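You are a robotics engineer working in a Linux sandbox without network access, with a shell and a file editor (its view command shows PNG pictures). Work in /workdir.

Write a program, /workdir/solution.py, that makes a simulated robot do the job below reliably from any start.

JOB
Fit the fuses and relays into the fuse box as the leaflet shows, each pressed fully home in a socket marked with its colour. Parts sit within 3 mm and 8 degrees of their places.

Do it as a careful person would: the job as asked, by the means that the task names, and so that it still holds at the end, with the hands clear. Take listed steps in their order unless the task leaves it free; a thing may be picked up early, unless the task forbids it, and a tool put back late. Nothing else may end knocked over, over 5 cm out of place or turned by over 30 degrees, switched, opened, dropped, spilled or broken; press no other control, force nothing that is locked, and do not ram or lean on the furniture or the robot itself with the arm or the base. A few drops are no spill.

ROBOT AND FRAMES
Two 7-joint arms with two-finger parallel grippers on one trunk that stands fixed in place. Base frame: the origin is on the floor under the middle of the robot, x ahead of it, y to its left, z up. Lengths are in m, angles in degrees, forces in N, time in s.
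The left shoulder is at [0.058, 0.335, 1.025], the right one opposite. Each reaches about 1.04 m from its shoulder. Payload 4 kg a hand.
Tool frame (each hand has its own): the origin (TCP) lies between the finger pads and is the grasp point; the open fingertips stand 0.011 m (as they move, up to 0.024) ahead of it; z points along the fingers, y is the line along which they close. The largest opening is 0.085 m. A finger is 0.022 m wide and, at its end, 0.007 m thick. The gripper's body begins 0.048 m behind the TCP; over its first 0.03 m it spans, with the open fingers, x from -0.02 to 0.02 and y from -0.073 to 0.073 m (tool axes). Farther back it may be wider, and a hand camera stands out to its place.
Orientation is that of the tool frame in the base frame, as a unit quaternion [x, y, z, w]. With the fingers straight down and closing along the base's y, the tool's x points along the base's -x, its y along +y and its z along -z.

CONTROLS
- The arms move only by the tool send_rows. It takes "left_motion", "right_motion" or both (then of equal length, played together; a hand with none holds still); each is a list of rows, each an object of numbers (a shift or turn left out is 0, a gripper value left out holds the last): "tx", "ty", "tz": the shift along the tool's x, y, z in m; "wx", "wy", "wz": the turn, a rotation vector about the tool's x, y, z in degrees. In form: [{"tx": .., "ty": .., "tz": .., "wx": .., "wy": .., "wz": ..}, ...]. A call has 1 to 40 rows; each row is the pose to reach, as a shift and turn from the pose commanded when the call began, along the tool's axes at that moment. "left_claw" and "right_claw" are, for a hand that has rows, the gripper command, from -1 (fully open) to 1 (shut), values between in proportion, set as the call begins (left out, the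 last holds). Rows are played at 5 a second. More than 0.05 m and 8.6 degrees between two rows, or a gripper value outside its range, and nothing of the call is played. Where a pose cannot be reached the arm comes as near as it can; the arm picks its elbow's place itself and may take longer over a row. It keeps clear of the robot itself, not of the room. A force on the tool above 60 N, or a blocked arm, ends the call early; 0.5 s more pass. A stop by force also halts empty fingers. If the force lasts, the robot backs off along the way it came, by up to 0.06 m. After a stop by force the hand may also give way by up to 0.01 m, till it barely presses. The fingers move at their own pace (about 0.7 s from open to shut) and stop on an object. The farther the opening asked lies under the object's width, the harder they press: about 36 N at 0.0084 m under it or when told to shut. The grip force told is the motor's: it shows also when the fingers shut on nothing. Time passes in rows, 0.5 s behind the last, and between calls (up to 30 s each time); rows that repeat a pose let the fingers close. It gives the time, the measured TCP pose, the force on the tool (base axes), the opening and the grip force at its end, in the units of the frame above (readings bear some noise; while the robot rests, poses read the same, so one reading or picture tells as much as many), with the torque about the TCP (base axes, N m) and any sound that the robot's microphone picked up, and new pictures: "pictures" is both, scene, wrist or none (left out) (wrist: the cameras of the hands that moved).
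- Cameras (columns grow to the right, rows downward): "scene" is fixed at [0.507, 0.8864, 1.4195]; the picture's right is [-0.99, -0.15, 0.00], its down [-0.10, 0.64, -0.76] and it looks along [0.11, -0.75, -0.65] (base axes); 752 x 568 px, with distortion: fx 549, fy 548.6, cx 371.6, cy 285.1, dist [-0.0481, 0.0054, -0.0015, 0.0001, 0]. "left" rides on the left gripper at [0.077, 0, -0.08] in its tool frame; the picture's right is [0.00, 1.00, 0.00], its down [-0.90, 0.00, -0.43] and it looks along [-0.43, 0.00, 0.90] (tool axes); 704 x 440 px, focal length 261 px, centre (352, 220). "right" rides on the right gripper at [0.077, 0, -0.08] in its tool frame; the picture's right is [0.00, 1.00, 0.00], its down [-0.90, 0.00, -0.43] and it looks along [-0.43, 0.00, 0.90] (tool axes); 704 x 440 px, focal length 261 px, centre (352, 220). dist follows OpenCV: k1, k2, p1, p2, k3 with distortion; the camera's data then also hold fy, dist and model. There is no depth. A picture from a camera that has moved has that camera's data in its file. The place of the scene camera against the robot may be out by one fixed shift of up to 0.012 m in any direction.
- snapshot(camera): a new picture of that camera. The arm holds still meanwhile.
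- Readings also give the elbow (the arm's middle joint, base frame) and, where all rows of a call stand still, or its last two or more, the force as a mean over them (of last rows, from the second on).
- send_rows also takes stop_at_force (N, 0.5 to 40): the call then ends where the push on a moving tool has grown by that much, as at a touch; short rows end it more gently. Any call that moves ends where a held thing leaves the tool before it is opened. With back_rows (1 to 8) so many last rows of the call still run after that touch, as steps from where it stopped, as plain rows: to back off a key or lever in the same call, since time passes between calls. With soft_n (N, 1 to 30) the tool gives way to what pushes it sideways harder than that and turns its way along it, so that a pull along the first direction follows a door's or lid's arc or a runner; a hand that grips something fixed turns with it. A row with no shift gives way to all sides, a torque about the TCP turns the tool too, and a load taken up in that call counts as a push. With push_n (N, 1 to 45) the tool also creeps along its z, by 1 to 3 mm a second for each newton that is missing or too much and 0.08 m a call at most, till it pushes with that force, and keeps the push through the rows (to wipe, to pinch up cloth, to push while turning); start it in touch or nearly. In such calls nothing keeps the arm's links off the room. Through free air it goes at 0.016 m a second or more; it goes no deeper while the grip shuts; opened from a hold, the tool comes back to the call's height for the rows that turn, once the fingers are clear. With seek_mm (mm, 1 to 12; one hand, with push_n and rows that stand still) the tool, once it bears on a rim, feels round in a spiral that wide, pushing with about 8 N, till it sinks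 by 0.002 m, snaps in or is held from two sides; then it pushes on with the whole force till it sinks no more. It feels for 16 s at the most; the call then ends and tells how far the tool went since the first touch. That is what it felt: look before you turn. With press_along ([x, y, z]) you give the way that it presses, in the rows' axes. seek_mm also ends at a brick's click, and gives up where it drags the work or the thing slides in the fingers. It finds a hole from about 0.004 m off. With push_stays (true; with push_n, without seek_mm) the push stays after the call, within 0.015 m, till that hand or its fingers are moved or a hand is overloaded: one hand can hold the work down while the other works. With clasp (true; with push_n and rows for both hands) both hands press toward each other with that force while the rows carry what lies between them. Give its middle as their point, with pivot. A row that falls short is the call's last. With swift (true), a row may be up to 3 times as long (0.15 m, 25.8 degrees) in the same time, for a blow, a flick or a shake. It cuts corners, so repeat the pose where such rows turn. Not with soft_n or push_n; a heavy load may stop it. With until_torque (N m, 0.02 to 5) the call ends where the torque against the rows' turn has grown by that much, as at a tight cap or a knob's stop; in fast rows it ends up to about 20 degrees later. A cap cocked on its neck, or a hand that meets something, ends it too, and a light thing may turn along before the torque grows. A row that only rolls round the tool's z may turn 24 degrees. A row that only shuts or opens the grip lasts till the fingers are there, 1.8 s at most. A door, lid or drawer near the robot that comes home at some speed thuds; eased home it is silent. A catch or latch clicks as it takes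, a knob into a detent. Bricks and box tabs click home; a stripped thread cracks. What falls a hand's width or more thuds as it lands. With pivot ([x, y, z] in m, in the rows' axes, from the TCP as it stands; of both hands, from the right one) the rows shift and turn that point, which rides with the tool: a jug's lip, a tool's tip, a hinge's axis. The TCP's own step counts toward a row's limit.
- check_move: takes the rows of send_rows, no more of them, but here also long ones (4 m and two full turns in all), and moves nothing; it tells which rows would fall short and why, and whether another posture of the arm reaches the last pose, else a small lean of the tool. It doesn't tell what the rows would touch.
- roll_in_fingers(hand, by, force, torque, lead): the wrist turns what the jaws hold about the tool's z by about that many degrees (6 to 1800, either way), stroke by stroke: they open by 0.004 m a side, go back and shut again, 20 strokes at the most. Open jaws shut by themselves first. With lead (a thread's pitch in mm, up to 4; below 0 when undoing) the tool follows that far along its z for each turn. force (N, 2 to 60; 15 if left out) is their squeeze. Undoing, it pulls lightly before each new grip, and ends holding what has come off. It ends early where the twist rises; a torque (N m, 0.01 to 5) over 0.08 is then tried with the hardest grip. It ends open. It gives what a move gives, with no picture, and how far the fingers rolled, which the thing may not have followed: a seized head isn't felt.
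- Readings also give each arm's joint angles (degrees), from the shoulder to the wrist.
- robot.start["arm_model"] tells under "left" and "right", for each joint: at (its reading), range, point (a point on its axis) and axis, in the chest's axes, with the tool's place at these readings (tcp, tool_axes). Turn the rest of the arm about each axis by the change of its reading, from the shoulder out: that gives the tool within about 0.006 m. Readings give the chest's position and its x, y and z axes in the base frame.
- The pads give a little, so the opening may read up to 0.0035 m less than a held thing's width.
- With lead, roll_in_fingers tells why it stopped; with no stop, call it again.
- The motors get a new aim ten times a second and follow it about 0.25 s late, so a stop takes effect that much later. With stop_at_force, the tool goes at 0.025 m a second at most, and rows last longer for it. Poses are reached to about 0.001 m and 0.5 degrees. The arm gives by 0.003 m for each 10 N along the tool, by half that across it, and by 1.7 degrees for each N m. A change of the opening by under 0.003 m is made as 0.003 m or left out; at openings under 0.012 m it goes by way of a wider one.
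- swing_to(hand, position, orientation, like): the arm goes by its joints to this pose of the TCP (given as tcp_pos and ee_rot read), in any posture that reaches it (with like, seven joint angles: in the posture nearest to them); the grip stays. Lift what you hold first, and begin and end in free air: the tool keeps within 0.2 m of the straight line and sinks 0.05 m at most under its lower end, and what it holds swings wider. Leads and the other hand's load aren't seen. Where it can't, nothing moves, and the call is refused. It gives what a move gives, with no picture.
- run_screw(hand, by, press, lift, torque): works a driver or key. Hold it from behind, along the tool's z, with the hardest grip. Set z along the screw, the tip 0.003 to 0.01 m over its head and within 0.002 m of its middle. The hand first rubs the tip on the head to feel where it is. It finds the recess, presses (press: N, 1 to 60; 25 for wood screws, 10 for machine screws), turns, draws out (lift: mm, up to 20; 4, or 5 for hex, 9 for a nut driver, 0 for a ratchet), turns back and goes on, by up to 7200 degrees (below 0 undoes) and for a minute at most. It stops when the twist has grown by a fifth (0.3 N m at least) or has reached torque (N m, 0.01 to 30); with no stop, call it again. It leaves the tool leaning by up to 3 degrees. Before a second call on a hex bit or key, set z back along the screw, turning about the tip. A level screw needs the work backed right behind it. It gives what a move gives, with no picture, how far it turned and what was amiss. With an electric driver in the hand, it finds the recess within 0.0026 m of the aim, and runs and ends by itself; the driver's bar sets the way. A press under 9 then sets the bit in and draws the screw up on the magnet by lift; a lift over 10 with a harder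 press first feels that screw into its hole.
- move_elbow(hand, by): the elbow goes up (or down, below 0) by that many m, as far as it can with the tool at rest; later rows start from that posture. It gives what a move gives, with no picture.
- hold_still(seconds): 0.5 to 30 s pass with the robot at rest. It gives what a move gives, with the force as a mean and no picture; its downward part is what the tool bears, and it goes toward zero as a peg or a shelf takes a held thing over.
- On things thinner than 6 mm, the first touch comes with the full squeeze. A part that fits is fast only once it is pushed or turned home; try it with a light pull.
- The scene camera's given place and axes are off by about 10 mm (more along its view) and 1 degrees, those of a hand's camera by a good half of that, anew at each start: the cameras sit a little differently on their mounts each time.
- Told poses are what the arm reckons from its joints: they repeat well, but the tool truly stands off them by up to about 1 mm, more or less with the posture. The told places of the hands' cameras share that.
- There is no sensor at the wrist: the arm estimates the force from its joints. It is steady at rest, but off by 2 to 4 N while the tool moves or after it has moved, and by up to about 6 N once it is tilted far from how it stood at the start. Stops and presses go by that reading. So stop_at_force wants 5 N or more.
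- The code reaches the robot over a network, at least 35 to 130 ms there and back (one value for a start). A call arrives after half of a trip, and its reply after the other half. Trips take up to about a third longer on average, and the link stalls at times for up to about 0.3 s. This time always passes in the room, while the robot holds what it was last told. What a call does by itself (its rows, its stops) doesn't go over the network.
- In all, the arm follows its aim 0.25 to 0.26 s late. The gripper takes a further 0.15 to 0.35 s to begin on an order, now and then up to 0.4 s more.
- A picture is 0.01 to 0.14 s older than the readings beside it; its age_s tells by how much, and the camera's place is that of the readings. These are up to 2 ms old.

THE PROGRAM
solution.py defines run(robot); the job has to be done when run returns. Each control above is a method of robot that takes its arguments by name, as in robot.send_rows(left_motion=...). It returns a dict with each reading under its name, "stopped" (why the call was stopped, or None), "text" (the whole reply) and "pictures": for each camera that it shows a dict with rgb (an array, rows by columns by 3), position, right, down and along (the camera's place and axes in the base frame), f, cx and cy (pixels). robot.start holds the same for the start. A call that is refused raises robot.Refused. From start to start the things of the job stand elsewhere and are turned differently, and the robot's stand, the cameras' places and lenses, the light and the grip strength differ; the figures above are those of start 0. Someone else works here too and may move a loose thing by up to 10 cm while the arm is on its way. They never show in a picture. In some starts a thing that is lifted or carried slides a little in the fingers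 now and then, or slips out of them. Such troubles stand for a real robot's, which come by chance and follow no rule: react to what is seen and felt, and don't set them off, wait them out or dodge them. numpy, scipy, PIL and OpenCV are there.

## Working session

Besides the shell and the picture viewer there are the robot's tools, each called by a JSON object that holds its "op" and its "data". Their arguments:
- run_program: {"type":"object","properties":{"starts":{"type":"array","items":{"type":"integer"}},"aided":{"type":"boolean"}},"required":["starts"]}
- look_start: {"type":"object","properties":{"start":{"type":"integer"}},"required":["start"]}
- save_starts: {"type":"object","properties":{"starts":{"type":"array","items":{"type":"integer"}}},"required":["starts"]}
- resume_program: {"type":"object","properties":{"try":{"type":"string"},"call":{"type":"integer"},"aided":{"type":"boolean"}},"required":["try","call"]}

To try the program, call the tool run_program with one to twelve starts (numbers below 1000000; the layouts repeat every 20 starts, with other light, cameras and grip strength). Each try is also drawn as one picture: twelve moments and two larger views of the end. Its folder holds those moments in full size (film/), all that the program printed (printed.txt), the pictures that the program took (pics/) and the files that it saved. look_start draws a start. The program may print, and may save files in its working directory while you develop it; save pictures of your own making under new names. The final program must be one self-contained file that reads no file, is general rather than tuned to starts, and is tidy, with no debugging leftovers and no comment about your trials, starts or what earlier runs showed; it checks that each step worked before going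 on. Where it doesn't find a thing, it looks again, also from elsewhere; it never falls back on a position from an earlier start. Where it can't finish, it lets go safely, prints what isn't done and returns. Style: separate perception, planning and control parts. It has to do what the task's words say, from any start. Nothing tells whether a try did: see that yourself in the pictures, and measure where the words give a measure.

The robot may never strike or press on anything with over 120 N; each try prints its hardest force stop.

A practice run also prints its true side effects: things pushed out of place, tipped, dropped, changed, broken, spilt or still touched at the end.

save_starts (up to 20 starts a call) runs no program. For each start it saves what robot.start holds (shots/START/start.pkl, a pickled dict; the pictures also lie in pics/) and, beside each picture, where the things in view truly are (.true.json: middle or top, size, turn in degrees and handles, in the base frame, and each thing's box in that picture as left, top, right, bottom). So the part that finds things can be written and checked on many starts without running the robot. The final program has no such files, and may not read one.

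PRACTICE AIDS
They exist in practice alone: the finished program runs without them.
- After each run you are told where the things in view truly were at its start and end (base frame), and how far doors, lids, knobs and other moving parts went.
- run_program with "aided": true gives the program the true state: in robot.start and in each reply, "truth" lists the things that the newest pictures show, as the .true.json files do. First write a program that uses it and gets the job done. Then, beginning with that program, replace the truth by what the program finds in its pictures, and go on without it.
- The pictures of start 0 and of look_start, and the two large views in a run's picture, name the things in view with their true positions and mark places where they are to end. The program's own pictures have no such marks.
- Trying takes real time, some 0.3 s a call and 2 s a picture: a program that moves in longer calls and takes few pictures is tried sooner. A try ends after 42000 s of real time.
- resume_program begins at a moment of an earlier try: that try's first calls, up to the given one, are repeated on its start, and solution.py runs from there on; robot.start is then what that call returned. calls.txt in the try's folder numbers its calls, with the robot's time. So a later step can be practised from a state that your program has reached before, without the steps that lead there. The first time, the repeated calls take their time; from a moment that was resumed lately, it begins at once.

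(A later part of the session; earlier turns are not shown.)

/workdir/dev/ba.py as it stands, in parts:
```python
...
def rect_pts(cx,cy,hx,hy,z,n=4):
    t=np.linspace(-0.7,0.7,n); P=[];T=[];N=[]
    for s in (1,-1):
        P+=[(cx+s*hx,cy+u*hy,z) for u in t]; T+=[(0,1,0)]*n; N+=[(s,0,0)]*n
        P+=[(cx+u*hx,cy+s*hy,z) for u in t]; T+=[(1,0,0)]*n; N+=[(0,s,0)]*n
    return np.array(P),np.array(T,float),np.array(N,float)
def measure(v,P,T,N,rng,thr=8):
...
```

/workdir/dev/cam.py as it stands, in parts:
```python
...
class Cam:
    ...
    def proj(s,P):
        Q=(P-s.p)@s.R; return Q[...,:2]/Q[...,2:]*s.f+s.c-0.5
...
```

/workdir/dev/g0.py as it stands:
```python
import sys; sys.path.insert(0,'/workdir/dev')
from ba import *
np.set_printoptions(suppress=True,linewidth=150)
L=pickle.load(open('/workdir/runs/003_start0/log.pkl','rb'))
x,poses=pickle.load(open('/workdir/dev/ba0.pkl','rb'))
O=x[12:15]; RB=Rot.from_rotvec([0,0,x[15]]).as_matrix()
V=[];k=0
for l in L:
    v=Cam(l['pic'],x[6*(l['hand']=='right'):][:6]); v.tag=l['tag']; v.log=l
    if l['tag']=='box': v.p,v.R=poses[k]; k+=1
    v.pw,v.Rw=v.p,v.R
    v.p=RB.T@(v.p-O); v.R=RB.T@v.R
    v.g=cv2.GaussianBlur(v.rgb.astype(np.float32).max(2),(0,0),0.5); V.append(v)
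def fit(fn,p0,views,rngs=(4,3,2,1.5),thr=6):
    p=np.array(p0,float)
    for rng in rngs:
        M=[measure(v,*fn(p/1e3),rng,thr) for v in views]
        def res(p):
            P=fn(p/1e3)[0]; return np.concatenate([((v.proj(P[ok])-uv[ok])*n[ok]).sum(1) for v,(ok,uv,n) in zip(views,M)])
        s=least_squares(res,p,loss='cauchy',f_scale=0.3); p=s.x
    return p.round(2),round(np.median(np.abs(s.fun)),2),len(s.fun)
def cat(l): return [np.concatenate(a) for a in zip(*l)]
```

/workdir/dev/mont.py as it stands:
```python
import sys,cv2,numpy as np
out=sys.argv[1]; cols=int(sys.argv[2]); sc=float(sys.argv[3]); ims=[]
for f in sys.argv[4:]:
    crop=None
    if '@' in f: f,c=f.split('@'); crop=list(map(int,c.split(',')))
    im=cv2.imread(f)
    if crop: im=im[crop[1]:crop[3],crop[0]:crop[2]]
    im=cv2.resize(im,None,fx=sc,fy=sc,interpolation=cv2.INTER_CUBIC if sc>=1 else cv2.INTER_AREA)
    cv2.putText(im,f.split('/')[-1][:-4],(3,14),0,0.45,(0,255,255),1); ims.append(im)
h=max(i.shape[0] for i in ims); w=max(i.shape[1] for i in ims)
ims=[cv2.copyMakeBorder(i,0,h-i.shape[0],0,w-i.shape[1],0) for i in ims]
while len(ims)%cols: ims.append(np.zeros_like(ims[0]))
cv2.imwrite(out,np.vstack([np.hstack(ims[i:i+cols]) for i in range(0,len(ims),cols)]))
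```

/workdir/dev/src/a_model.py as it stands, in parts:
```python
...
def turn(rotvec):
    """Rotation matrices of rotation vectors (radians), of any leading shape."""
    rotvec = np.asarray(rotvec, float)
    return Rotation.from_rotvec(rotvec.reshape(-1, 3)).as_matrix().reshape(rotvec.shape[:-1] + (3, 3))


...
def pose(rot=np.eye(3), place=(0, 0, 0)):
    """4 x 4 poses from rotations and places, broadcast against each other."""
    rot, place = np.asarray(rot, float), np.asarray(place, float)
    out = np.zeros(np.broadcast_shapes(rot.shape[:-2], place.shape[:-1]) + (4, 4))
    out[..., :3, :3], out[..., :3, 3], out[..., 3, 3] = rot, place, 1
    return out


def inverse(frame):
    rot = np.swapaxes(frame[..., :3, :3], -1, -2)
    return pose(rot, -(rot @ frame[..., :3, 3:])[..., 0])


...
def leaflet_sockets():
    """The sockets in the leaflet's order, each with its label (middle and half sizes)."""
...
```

```bash
cd /workdir && python3 - <<'E'
import pickle,numpy as np,json
for i in (0,1020,1,2041,2,3062,3,40083):
    s=pickle.load(open(f'shots/{i}/start.pkl','rb'))
    t=json.load(open(f'shots/{i}/pics/000_scene.true.json'))
    print(i,s['left_tcp_pos'],[ (k,p['f'],p['cx'],p['cy'],p.get('dist')) for k,p in s['pictures'].items()])
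    print('   ',str(t)[:330])
E
python3 dev/mont.py /tmp/m.png 4 0.5 shots/{0,1020,1,2041,2,3062,3,40083}/pics/000_left.png shots/{0,1020,1,2041,2,3062,3,40083}/pics/000_right.png
```

```text
0 [0.4782, 0.2562, 1.0682] [('scene', 549.0, 371.6, 285.1, array([-0.0481,  0.0054, -0.0015,  0.0001,  0.    ])), ('right', 261.1, 352.0, 220.0, None), ('left', 261.1, 352.0, 220.0, None)]
    {'time_s': 0.0, 'things': [{'name': 'ten amp fuse', 'centre': [0.557, 0.112, 0.748], 'size': [0.005, 0.019, 0.019], 'yaw': -102.0, 'tilt': 90, 'foot_top_z': [0.745, 0.75], 'box': [412, 279, 424, 288]}, {'name': 'fifteen amp fuse', 'centre': [0.713, 0.551, 0.743], 'size': [0.005, 0.019, 0.019], 'yaw': 63.0, 'tilt': 90, 'foot_top_
1020 [0.4826, 0.2489, 1.0592] [('scene', 725.0, 371.6, 285.1, array([-0.0481,  0.0054, -0.0015,  0.0001,  0.    ])), ('right', 261.1, 352.0, 220.0, None), ('left', 261.1, 352.0, 220.0, None)]
    {'time_s': 0.0, 'things': [{'name': 'ten amp fuse', 'centre': [0.557, 0.112, 0.748], 'size': [0.005, 0.019, 0.019], 'yaw': -102.0, 'tilt': 90, 'foot_top_z': [0.745, 0.75], 'box': [417, 328, 431, 337]}, {'name': 'fifteen amp fuse', 'centre': [0.713, 0.551, 0.743], 'size': [0.005, 0.019, 0.019], 'yaw': 63.0, 'tilt': 90, 'foot_top_
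1 [0.5037, 0.2055, 1.0395] [('scene', 631.1, 371.6, 285.1, array([-0.0481,  0.0054, -0.0015,  0.0001,  0.    ])), ('right', 261.1, 352.0, 220.0, None), ('left', 261.1, 352.0, 220.0, None)]
    {'time_s': 0.0, 'things': [{'name': 'ten amp fuse', 'centre': [0.643, 0.338, 0.748], 'size': [0.005, 0.019, 0.019], 'yaw': -1.0, 'tilt': 90, 'foot_top_z': [0.745, 0.75], 'box': [224, 173, 238, 187]}, {'name': 'fifteen amp fuse', 'centre': [0.703, 0.265, 0.748], 'size': [0.005, 0.019, 0.019], 'yaw': -45.0, 'tilt': 90, 'foot_top_z
2041 [0.4028, 0.2218, 1.094] [('scene', 725.0, 371.6, 285.1, array([-0.0481,  0.0054, -0.0015,  0.0001,  0.    ])), ('right', 261.1, 352.0, 220.0, None), ('left', 261.1, 352.0, 220.0, None)]
    {'time_s': 0.0, 'things': [{'name': 'ten amp fuse', 'centre': [0.643, 0.338, 0.748], 'size': [0.005, 0.019, 0.019], 'yaw': -1.0, 'tilt': 90, 'foot_top_z': [0.745, 0.75], 'box': [286, 430, 303, 443]}, {'name': 'fifteen amp fuse', 'centre': [0.703, 0.265, 0.748], 'size': [0.005, 0.019, 0.019], 'yaw': -45.0, 'tilt': 90, 'foot_top_z
2 [0.4942, 0.2272, 1.0607] [('scene', 725.0, 371.6, 285.1, array([-0.0481,  0.0054, -0.0015,  0.0001,  0.    ])), ('right', 261.1, 352.0, 220.0, None), ('left', 261.1, 352.0, 220.0, None)]
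    {'time_s': 0.0, 'things': [{'name': 'ten amp fuse', 'centre': [0.64, 0.371, 0.748], 'size': [0.005, 0.019, 0.019], 'yaw': 165.0, 'tilt': 90, 'foot_top_z': [0.745, 0.75], 'box': [193, 474, 217, 493]}, {'name': 'fifteen amp fuse', 'centre': [0.518, 0.103, 0.743], 'size': [0.005, 0.019, 0.019], 'yaw': -165.0, 'tilt': 90, 'foot_top_
3062 [0.476, 0.2618, 1.0396] [('scene', 725.0, 371.6, 285.1, array([-0.0481,  0.0054, -0.0015,  0.0001,  0.    ])), ('right', 261.1, 352.0, 220.0, None), ('left', 261.1, 352.0, 220.0, None)]
    {'time_s': 0.0, 'things': [{'name': 'ten amp fuse', 'centre': [0.64, 0.371, 0.748], 'size': [0.005, 0.019, 0.019], 'yaw': 165.0, 'tilt': 90, 'foot_top_z': [0.745, 0.75], 'box': [246, 406, 264, 417]}, {'name': 'fifteen amp fuse', 'centre': [0.518, 0.103, 0.743], 'size': [0.005, 0.019, 0.019], 'yaw': -165.0, 'tilt': 90, 'foot_top_
3 [0.2907, 0.5918, 1.1006] [('scene', 677.8, 371.6, 285.1, array([-0.0481,  0.0054, -0.0015,  0.0001,  0.    ])), ('right', 261.1, 352.0, 220.0, None), ('left', 261.1, 352.0, 220.0, None)]
    {'time_s': 0.0, 'things': [{'name': 'ten amp fuse', 'centre': [0.756, 0.269, 0.748], 'size': [0.005, 0.019, 0.019], 'yaw': -131.0, 'tilt': 90, 'foot_top_z': [0.745, 0.75], 'box': [257, 409, 271, 422]}, {'name': 'fifteen amp fuse', 'centre': [0.766, 0.236, 0.748], 'size': [0.005, 0.019, 0.019], 'yaw': 18.0, 'tilt': 90, 'foot_top_
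40083 [0.2907, 0.5913, 1.0865] [('scene', 584.5, 371.6, 285.1, array([-0.0481,  0.0054, -0.0015,  0.0001,  0.    ])), ('right', 261.1, 352.0, 220.0, None), ('left', 261.1, 352.0, 220.0, None)]
    {'time_s': 0.0, 'things': [{'name': 'ten amp fuse', 'centre': [0.756, 0.269, 0.748], 'size': [0.005, 0.019, 0.019], 'yaw': -131.0, 'tilt': 90, 'foot_top_z': [0.745, 0.75], 'box': [267, 354, 278, 365]}, {'name': 'fifteen amp fuse', 'centre': [0.766, 0.236, 0.748], 'size': [0.005, 0.019, 0.019], 'yaw': 18.0, 'tilt': 90, 'foot_top_
```

View /tmp/m.png

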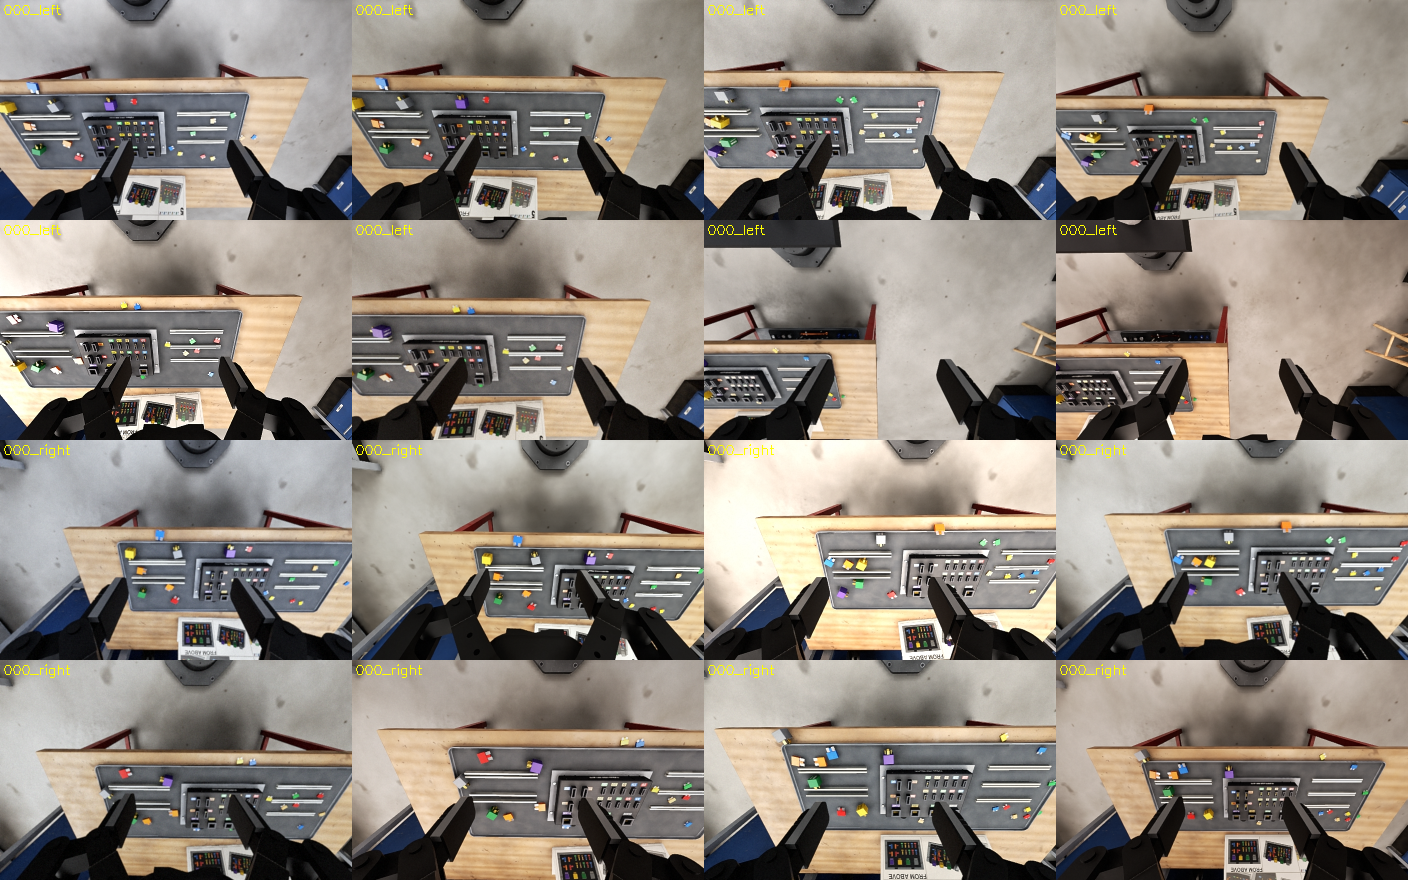

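```bash
cd /workdir && python3 - <<'E'
import pickle,numpy as np,json
from scipy.spatial.transform import Rotation as R
np.set_printoptions(suppress=True,linewidth=150,precision=1)
for i in list(range(20))+[1020,2041,3062,40083]:
    s=pickle.load(open(f'shots/{i}/start.pkl','rb'))
    o=[]
    for h in('left','right'):
        p=s['pictures'][h]; T=R.from_quat(s[h+'_ee_rot']).as_matrix()
        C=T.T@np.column_stack([p['right'],p['down'],p['along']]); C0=np.array([[0, 1, 0], [-0.903, 0, -0.4296], [-0.4296, 0, 0.903]]).T
        o+=[1e3*T.T@(p['position']-s[h+'_tcp_pos']), R.from_matrix(C0.T@C).as_rotvec(degrees=True)]
    print(i,*o)
E
```

```text
0 [ 76.1  -0.6 -79. ] [0.  0.1 0.1] [ 77.7   0.  -80. ] [-0.   0.1  0. ]
1 [ 78.2   0.  -79. ] [-0.  -0.1  0. ] [ 76.8   0.4 -80.1] [-0.1 -0.1  0.1]
2 [ 78.2  -0.6 -78.6] [-0. -0.  0.] [ 77.1   0.8 -80.3] [-0.   0.1  0. ]
3 [ 75.7   0.6 -78.7] [-0.1 -0.  -0. ] [ 77.2  -0.8 -79.9] [-0.1 -0.  -0.1]
4 [ 78.3   0.8 -78.5] [-0.  0. -0.] [ 76.2   0.4 -79.9] [-0.1 -0.1  0. ]
5 [ 78.1  -0.3 -78.7] [-0.2  0.1  0. ] [ 76.8   0.7 -80.3] [-0.2 -0.   0. ]
6 [ 76.4   1.1 -79. ] [-0.1 -0.  -0. ] [ 76.6  -0.7 -80.2] [-0. -0.  0.]
7 [ 78.3   0.  -79.1] [-0.  0.  0.] [ 76.8   0.7 -80.3] [0.  0.  0.1]
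8 [ 77.3   1.6 -78.5] [ 0.  -0.1  0. ] [ 76.1  -0.1 -80.1] [ 0.  -0.1 -0. ]
9 [ 79.8  -1.8 -77.6] [-0.  0.  0.] [ 77.7   0.5 -79.9] [-0.1  0.1  0.1]
10 [ 75.9   0.1 -78.9] [-0.1 -0.  -0. ] [ 77.1  -0.5 -80.2] [ 0.  -0.1 -0.1]
11 [ 76.3   1.1 -78.7] [-0.1  0.1  0. ] [ 77.   -0.5 -79.8] [-0.   0.  -0.1]
12 [ 79.   -0.3 -78.6] [-0.  -0.1 -0. ] [ 76.7   1.  -79.9] [ 0. -0.  0.]
13 [ 78.2   0.8 -78.8] [-0.  -0.1  0. ] [ 76.3   0.4 -80.1] [-0.  -0.1  0.1]
14 [ 75.3   0.3 -78.6] [-0. -0. -0.] [ 77.1  -0.9 -80.1] [-0.  0.  0.]
15 [ 76.2  -0.5 -79.1] [0. 0. 0.] [ 77.4  -0.4 -80.3] [ 0.  -0.   0.1]
16 [ 78.2   1.1 -78.6] [-0.   0.  -0.1] [ 76.1   0.3 -80.1] [ 0.  -0.  -0.2]
17 [ 77.6   1.7 -78.9] [-0.  0. -0.] [ 75.9  -0.1 -80.4] [-0.1  0.  -0. ]
18 [ 77.7   1.3 -78.8] [-0.   0.1 -0.1] [ 76.1  -0.2 -79.8] [-0.1  0.  -0. ]
19 [ 76.1  -1.1 -78.9] [-0.1 -0.1 -0.1] [ 77.6   0.1 -79.9] [-0.1 -0.1 -0.1]
1020 [ 77.9   0.8 -78.7] [0.  0.1 0.1] [ 74.6   0.2 -76.5] [-0.   0.   0.1]
2041 [ 76.4  -1.1 -79. ] [-0.  0. -0.] [ 77.6   0.1 -80.5] [-0. -0.  0.]
3062 [ 76.   1. -79.] [-0.  -0.1  0.1] [ 76.6  -0.6 -80. ] [-0.1 -0.1  0. ]
40083 [ 78.6  -0.5 -78.5] [-0.1  0.  -0. ] [ 76.8   0.9 -80. ] [-0.   0.1  0. ]
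```

```bash
cd /workdir && python3 - <<'E'
import pickle,numpy as np,json
from scipy.spatial.transform import Rotation as R
np.set_printoptions(suppress=True,linewidth=150,precision=2)
L=pickle.load(open('runs/003_start0/log.pkl','rb'))
for l in L[::2]:
    s=l['read']; h=l['hand']; p=l['pic']
    T=R.from_quat(s[h+'_ee_rot']).as_matrix()
    C=T.T@np.column_stack([p['right'],p['down'],p['along']]); C0=np.array([[0, 1, 0], [-0.903, 0, -0.4296], [-0.4296, 0, 0.903]]).T
    print(h,l['tag'],1e3*T.T@(p['position']-s[h+'_tcp_pos']), R.from_matrix(C0.T@C).as_rotvec(degrees=True), s[h+'_ee_rot'],p['age_s'])
x,poses=pickle.load(open('/workdir/dev/ba0.pkl','rb')); print(x*1e3)
E
python3 dev/mont.py /tmp/m.png 2 1 shots/{0,1020}/pics/000_right.png shots/{2,3}/pics/000_left.png
```

```text
left finger [ 76.26  -1.04 -78.95] [0.04 0.06 0.06] [0.0, 1.0, 0.001, -0.001] 0.043
left finger [ 76.26  -1.04 -78.95] [0.04 0.06 0.06] [0.0, 1.0, 0.001, -0.001] 0.049
left finger [ 76.26  -1.04 -78.95] [0.04 0.06 0.06] [0.0, 1.0, 0.001, -0.001] 0.023
left box [ 76.2   -0.85 -79.1 ] [0.03 0.13 0.14] [-0.002, 1.0, -0.001, 0.0] 0.042
left box [ 77.31   0.59 -78.48] [-0.19 -0.15 -0.  ] [0.943, -0.252, 0.209, 0.056] 0.051
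left box [ 77.15   0.68 -78.76] [-0.12 -0.11 -0.05] [0.976, -0.001, 0.218, 0.0] 0.039
left box [ 77.37   0.79 -79.25] [-0.03 -0.21 -0.06] [0.976, 0.0, 0.216, 0.001] 0.029
left box [ 76.76  -0.57 -78.53] [-0.25  0.   -0.07] [0.679, -0.57, 0.354, 0.297] 0.048
left box [ 76.74   0.8  -78.7 ] [ 0.15 -0.08 -0.16] [0.687, 0.688, -0.164, 0.166] 0.02
left tray [ 77.29   0.6  -78.85] [-0.02 -0.18  0.01] [0.976, 0.001, 0.216, 0.001] 0.036
left tray [ 76.8   -0.12 -78.62] [-0.15 -0.09 -0.04] [0.742, -0.43, 0.445, 0.257] 0.044
left tray [ 76.57  -0.63 -78.65] [-0.07  0.01  0.12] [-0.002, 0.976, 0.0, 0.216] 0.051
right finger [ 77.3   0.  -79.9] [0.02 0.1  0.03] [0.0, 1.0, 0.0, 0.0] 0.026
right finger [ 77.3   0.  -79.9] [0.02 0.1  0.03] [0.0, 1.0, 0.0, 0.0] 0.046
right finger [ 77.3   0.  -79.9] [0.02 0.11 0.03] [0.0, 1.0, 0.0, 0.0] 0.022
right box [ 77.14  -0.26 -79.97] [0.08 0.13 0.16] [-0.001, 0.991, -0.001, 0.133] 0.018
right box [ 76.44   0.3  -80.09] [-0.08 -0.23 -0.06] [0.976, -0.001, 0.218, -0.001] 0.046
right box [ 76.4   -0.1  -80.26] [-0.18 -0.11 -0.08] [0.976, -0.001, 0.216, -0.001] 0.042
right box [ 76.57   0.4  -80.53] [-0.11 -0.17  0.14] [0.887, 0.0, 0.462, 0.0] 0.038
right box [ 77.03   0.73 -79.98] [-0.24  0.    0.04] [0.697, -0.696, -0.122, -0.123] 0.04
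right tray [ 76.47   0.31 -79.93] [-0.06 -0.16 -0.01] [0.976, 0.001, 0.217, 0.0] 0.022
right tray [ 76.59   0.11 -80.42] [-0.09 -0.19 -0.  ] [0.976, 0.001, 0.217, 0.0] 0.024
right tray [ 77.1    0.47 -79.98] [-0.21  0.06  0.04] [0.745, -0.431, 0.441, 0.254] 0.038
left grip_side [ 76.36  -0.74 -79.05] [0.01 0.16 0.06] [0.0, 1.0, 0.001, -0.001] 0.049
left grip_front [ 76.36  -0.64 -79.05] [0.01 0.16 0.06] [0.0, 1.0, 0.001, -0.001] 0.025
[  -3.66   -4.16   -4.4    -4.57   -3.59    9.31   -2.72    1.31    7.78    5.17   -0.78   -4.96  687.52   69.87  783.98   -2.29   33.13   90.21
    4.72   12.17   32.91   30.02    4.31    9.86   33.35  -30.02    4.88   10.12   32.65  -90.14    3.9    12.02  -22.51  100.17    4.69    7.77
  -22.43   74.06    4.75    7.79  -22.38   47.99    4.69    7.75  -22.29   21.93    4.85    5.54  -22.26   -4.11    4.91    7.85  -68.61  100.1
    4.73    7.82  -68.57   73.99    4.7     7.77  -68.46   47.87    4.8     5.52  -68.42   21.84    4.89    7.88  -68.38   -4.22    4.67    7.77
   -4.23  -41.08    4.66    7.78   -4.02 -101.22    4.86    7.75  -54.2   -41.18    4.85    7.75  -54.07 -101.33    4.67    7.76    0.28    0.12
    0.42   -0.3    -0.26   -1.32    0.54    0.15    0.33   -0.17   -0.22   -1.38   -0.14   -0.08    0.06    0.24   -0.44    0.01   -0.31    0.21
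    0.04    0.03    0.07    0.62   -0.19    0.02    0.19    1.29    0.55    0.78   -0.08    0.      0.14    0.47    0.88    0.29    0.01    0.12
   -0.      0.06    0.27    0.75   -0.78   -0.71   -0.48    1.32   -2.     -0.78    0.24    0.01   -0.16   -0.25   -0.32   -0.93    0.23    0.18
   -0.03   -0.95    0.71    0.84    0.19   -0.02   -0.51   -1.74    0.76    1.11   -0.62   -0.2    -0.08    0.52   -0.83   -0.54   -0.36   -0.08
   -0.38   -0.07   -0.45   -1.18    0.24    0.19    0.18   -0.48    0.46    0.44    0.11    0.08   -0.02   -0.06    0.37    0.45    0.19    0.14
    0.21    0.21    0.41    0.44    0.42   -0.05    0.09    0.18    0.47    0.33    0.14    0.06    0.09   -0.37    0.36    0.28    0.25   -0.09
   -0.12    0.1     0.27   -0.24   -0.26    0.17   -0.02   -0.83   -0.3    -0.04   -0.05   -0.1    -0.07    0.22   -0.41    0.13   -0.08   -0.12
    0.12    0.59   -0.35   -0.09]
```

View /tmp/m.png

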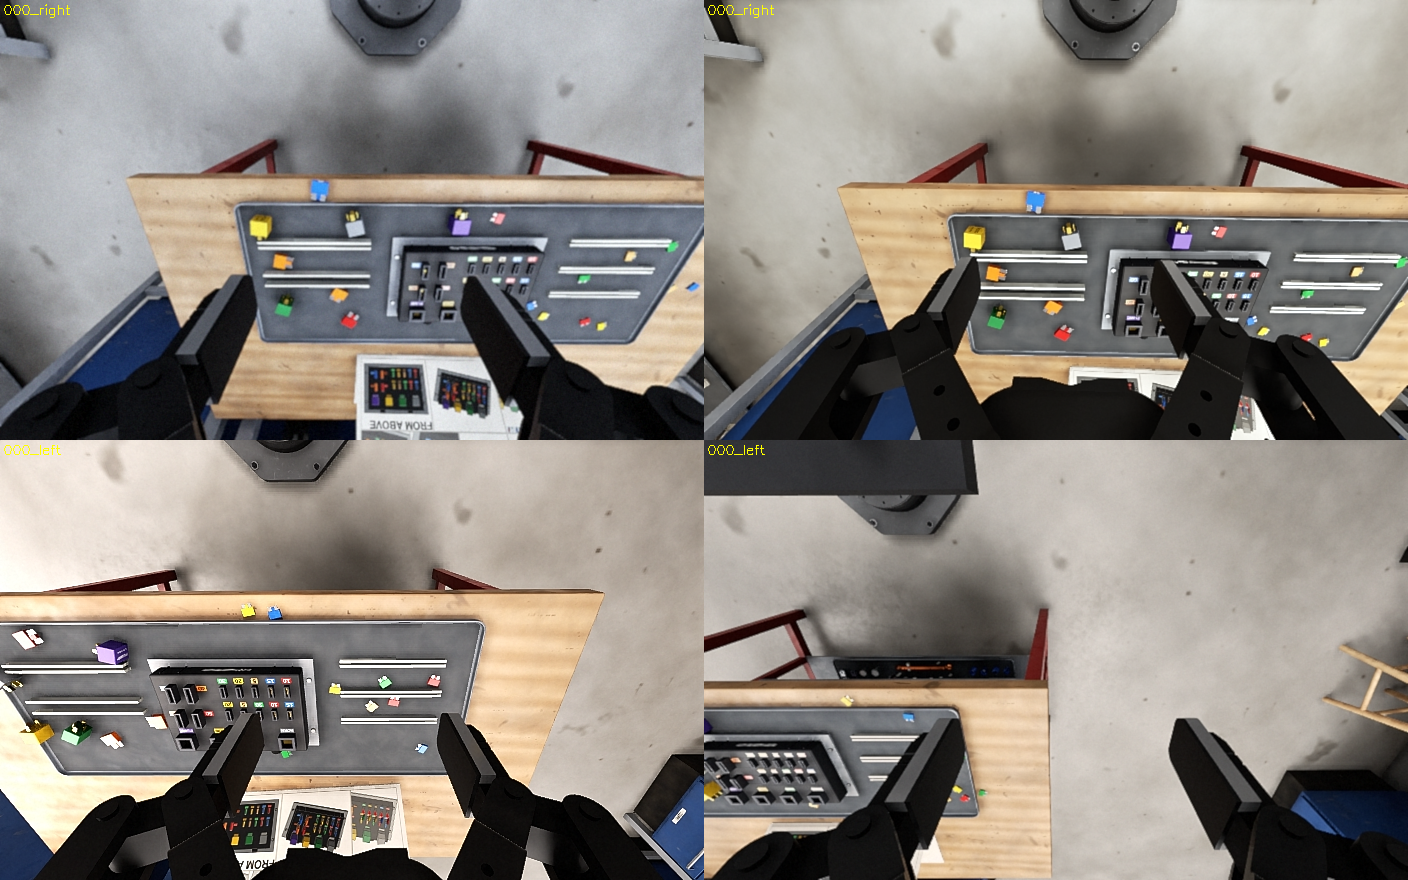

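```bash
cd /workdir && cat > /tmp/t.py <<'E'
import sys; sys.path.insert(0,'/workdir/dev'); sys.path.insert(0,'/workdir/dev/src')
from g0 import *
import a_model as M
S=M.leaflet_sockets()
P,T,N=cat([rect_pts(*s.label,0) for s in S])
rows={'left':[],'right':[]}
for v in V:
    if v.tag!='box': continue
    for rng in (2,1.5):
        ok,uv,n=measure(v,P,T,N,rng)
        p0,R0=v.p.copy(),v.R.copy()
        def res(d):
            v.p=p0+d[:3]; v.R=R0@Rot.from_rotvec(d[3:]).as_matrix(); return ((v.proj(P[ok])-uv[ok])*n[ok]).sum(1)
        s=least_squares(res,np.zeros(6),loss='cauchy',f_scale=0.3,x_scale=1e-3); res(s.x)
    h=v.log['hand']; r=v.log['read']
    rows[h].append((v,ok,uv,n,M.pose(Rot.from_quat(r[h+'_ee_rot']).as_matrix(),r[h+'_tcp_pos'])@M.CAMERA_IN_TOOL,M.pose(v.R0,v.p0)))
def d6(d): return M.pose(M.turn(d[3:]),d[:3])
for h in rows:
  for name,k in(('tcp',4),('cam',5)):
    def res(x,split=False):
        B=M.pose(RB,O)@d6(x[6:]); out=[]
        for r in rows[h]:
            v,ok,uv,n=r[:4]; C=M.inverse(B)@r[k]@d6(x[:6]); v.p=C[:3,3]; v.R=C[:3,:3]
            out.append(((v.proj(P[ok])-uv[ok])*n[ok]).sum(1))
        return out if split else np.concatenate(out)
    s=least_squares(res,np.zeros(12),loss='cauchy',f_scale=0.5,x_scale=1e-3)
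    print(h,name,(s.x*1e3).round(2),np.median(np.abs(s.fun)).round(3),[np.median(np.abs(o)).round(2) for o in res(s.x,True)])
E
python3 /tmp/t.py
```

```text
left tcp [-3.06 -4.39 -3.39 -6.24 -5.61 11.2  -0.49 -0.09  0.41  1.8   0.38 -1.15] 0.295 [np.float64(0.14), np.float64(0.25), np.float64(0.21), np.float64(0.35), np.float64(0.25), np.float64(0.29), np.float64(0.36), np.float64(1.3), np.float64(0.43), np.float64(0.43), np.float64(0.25)]
left cam [-3.   -4.06 -3.34 -3.4  -5.68 12.67  0.22 -0.45 -0.77  5.03  1.13 -2.14] 0.253 [np.float64(0.19), np.float64(0.19), np.float64(0.21), np.float64(0.31), np.float64(0.18), np.float64(0.23), np.float64(0.17), np.float64(1.2), np.float64(0.44), np.float64(0.21), np.float64(0.33)]
right tcp [-2.99  1.37  8.83  5.22 -0.77 -5.99  1.19  0.15 -0.75 -2.85 -3.11  0.89] 0.275 [np.float64(0.21), np.float64(0.23), np.float64(0.31), np.float64(0.34), np.float64(0.33), np.float64(0.24), np.float64(0.24), np.float64(0.26), np.float64(0.28), np.float64(0.43), np.float64(0.35)]
right cam [-3.01  1.1   8.05  4.59 -0.28 -3.46  0.25  0.43 -0.08  1.09 -0.58 -0.64] 0.241 [np.float64(0.25), np.float64(0.42), np.float64(0.24), np.float64(0.24), np.float64(0.2), np.float64(0.22), np.float64(0.21), np.float64(0.21), np.float64(0.19), np.float64(0.3), np.float64(0.28)]
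```

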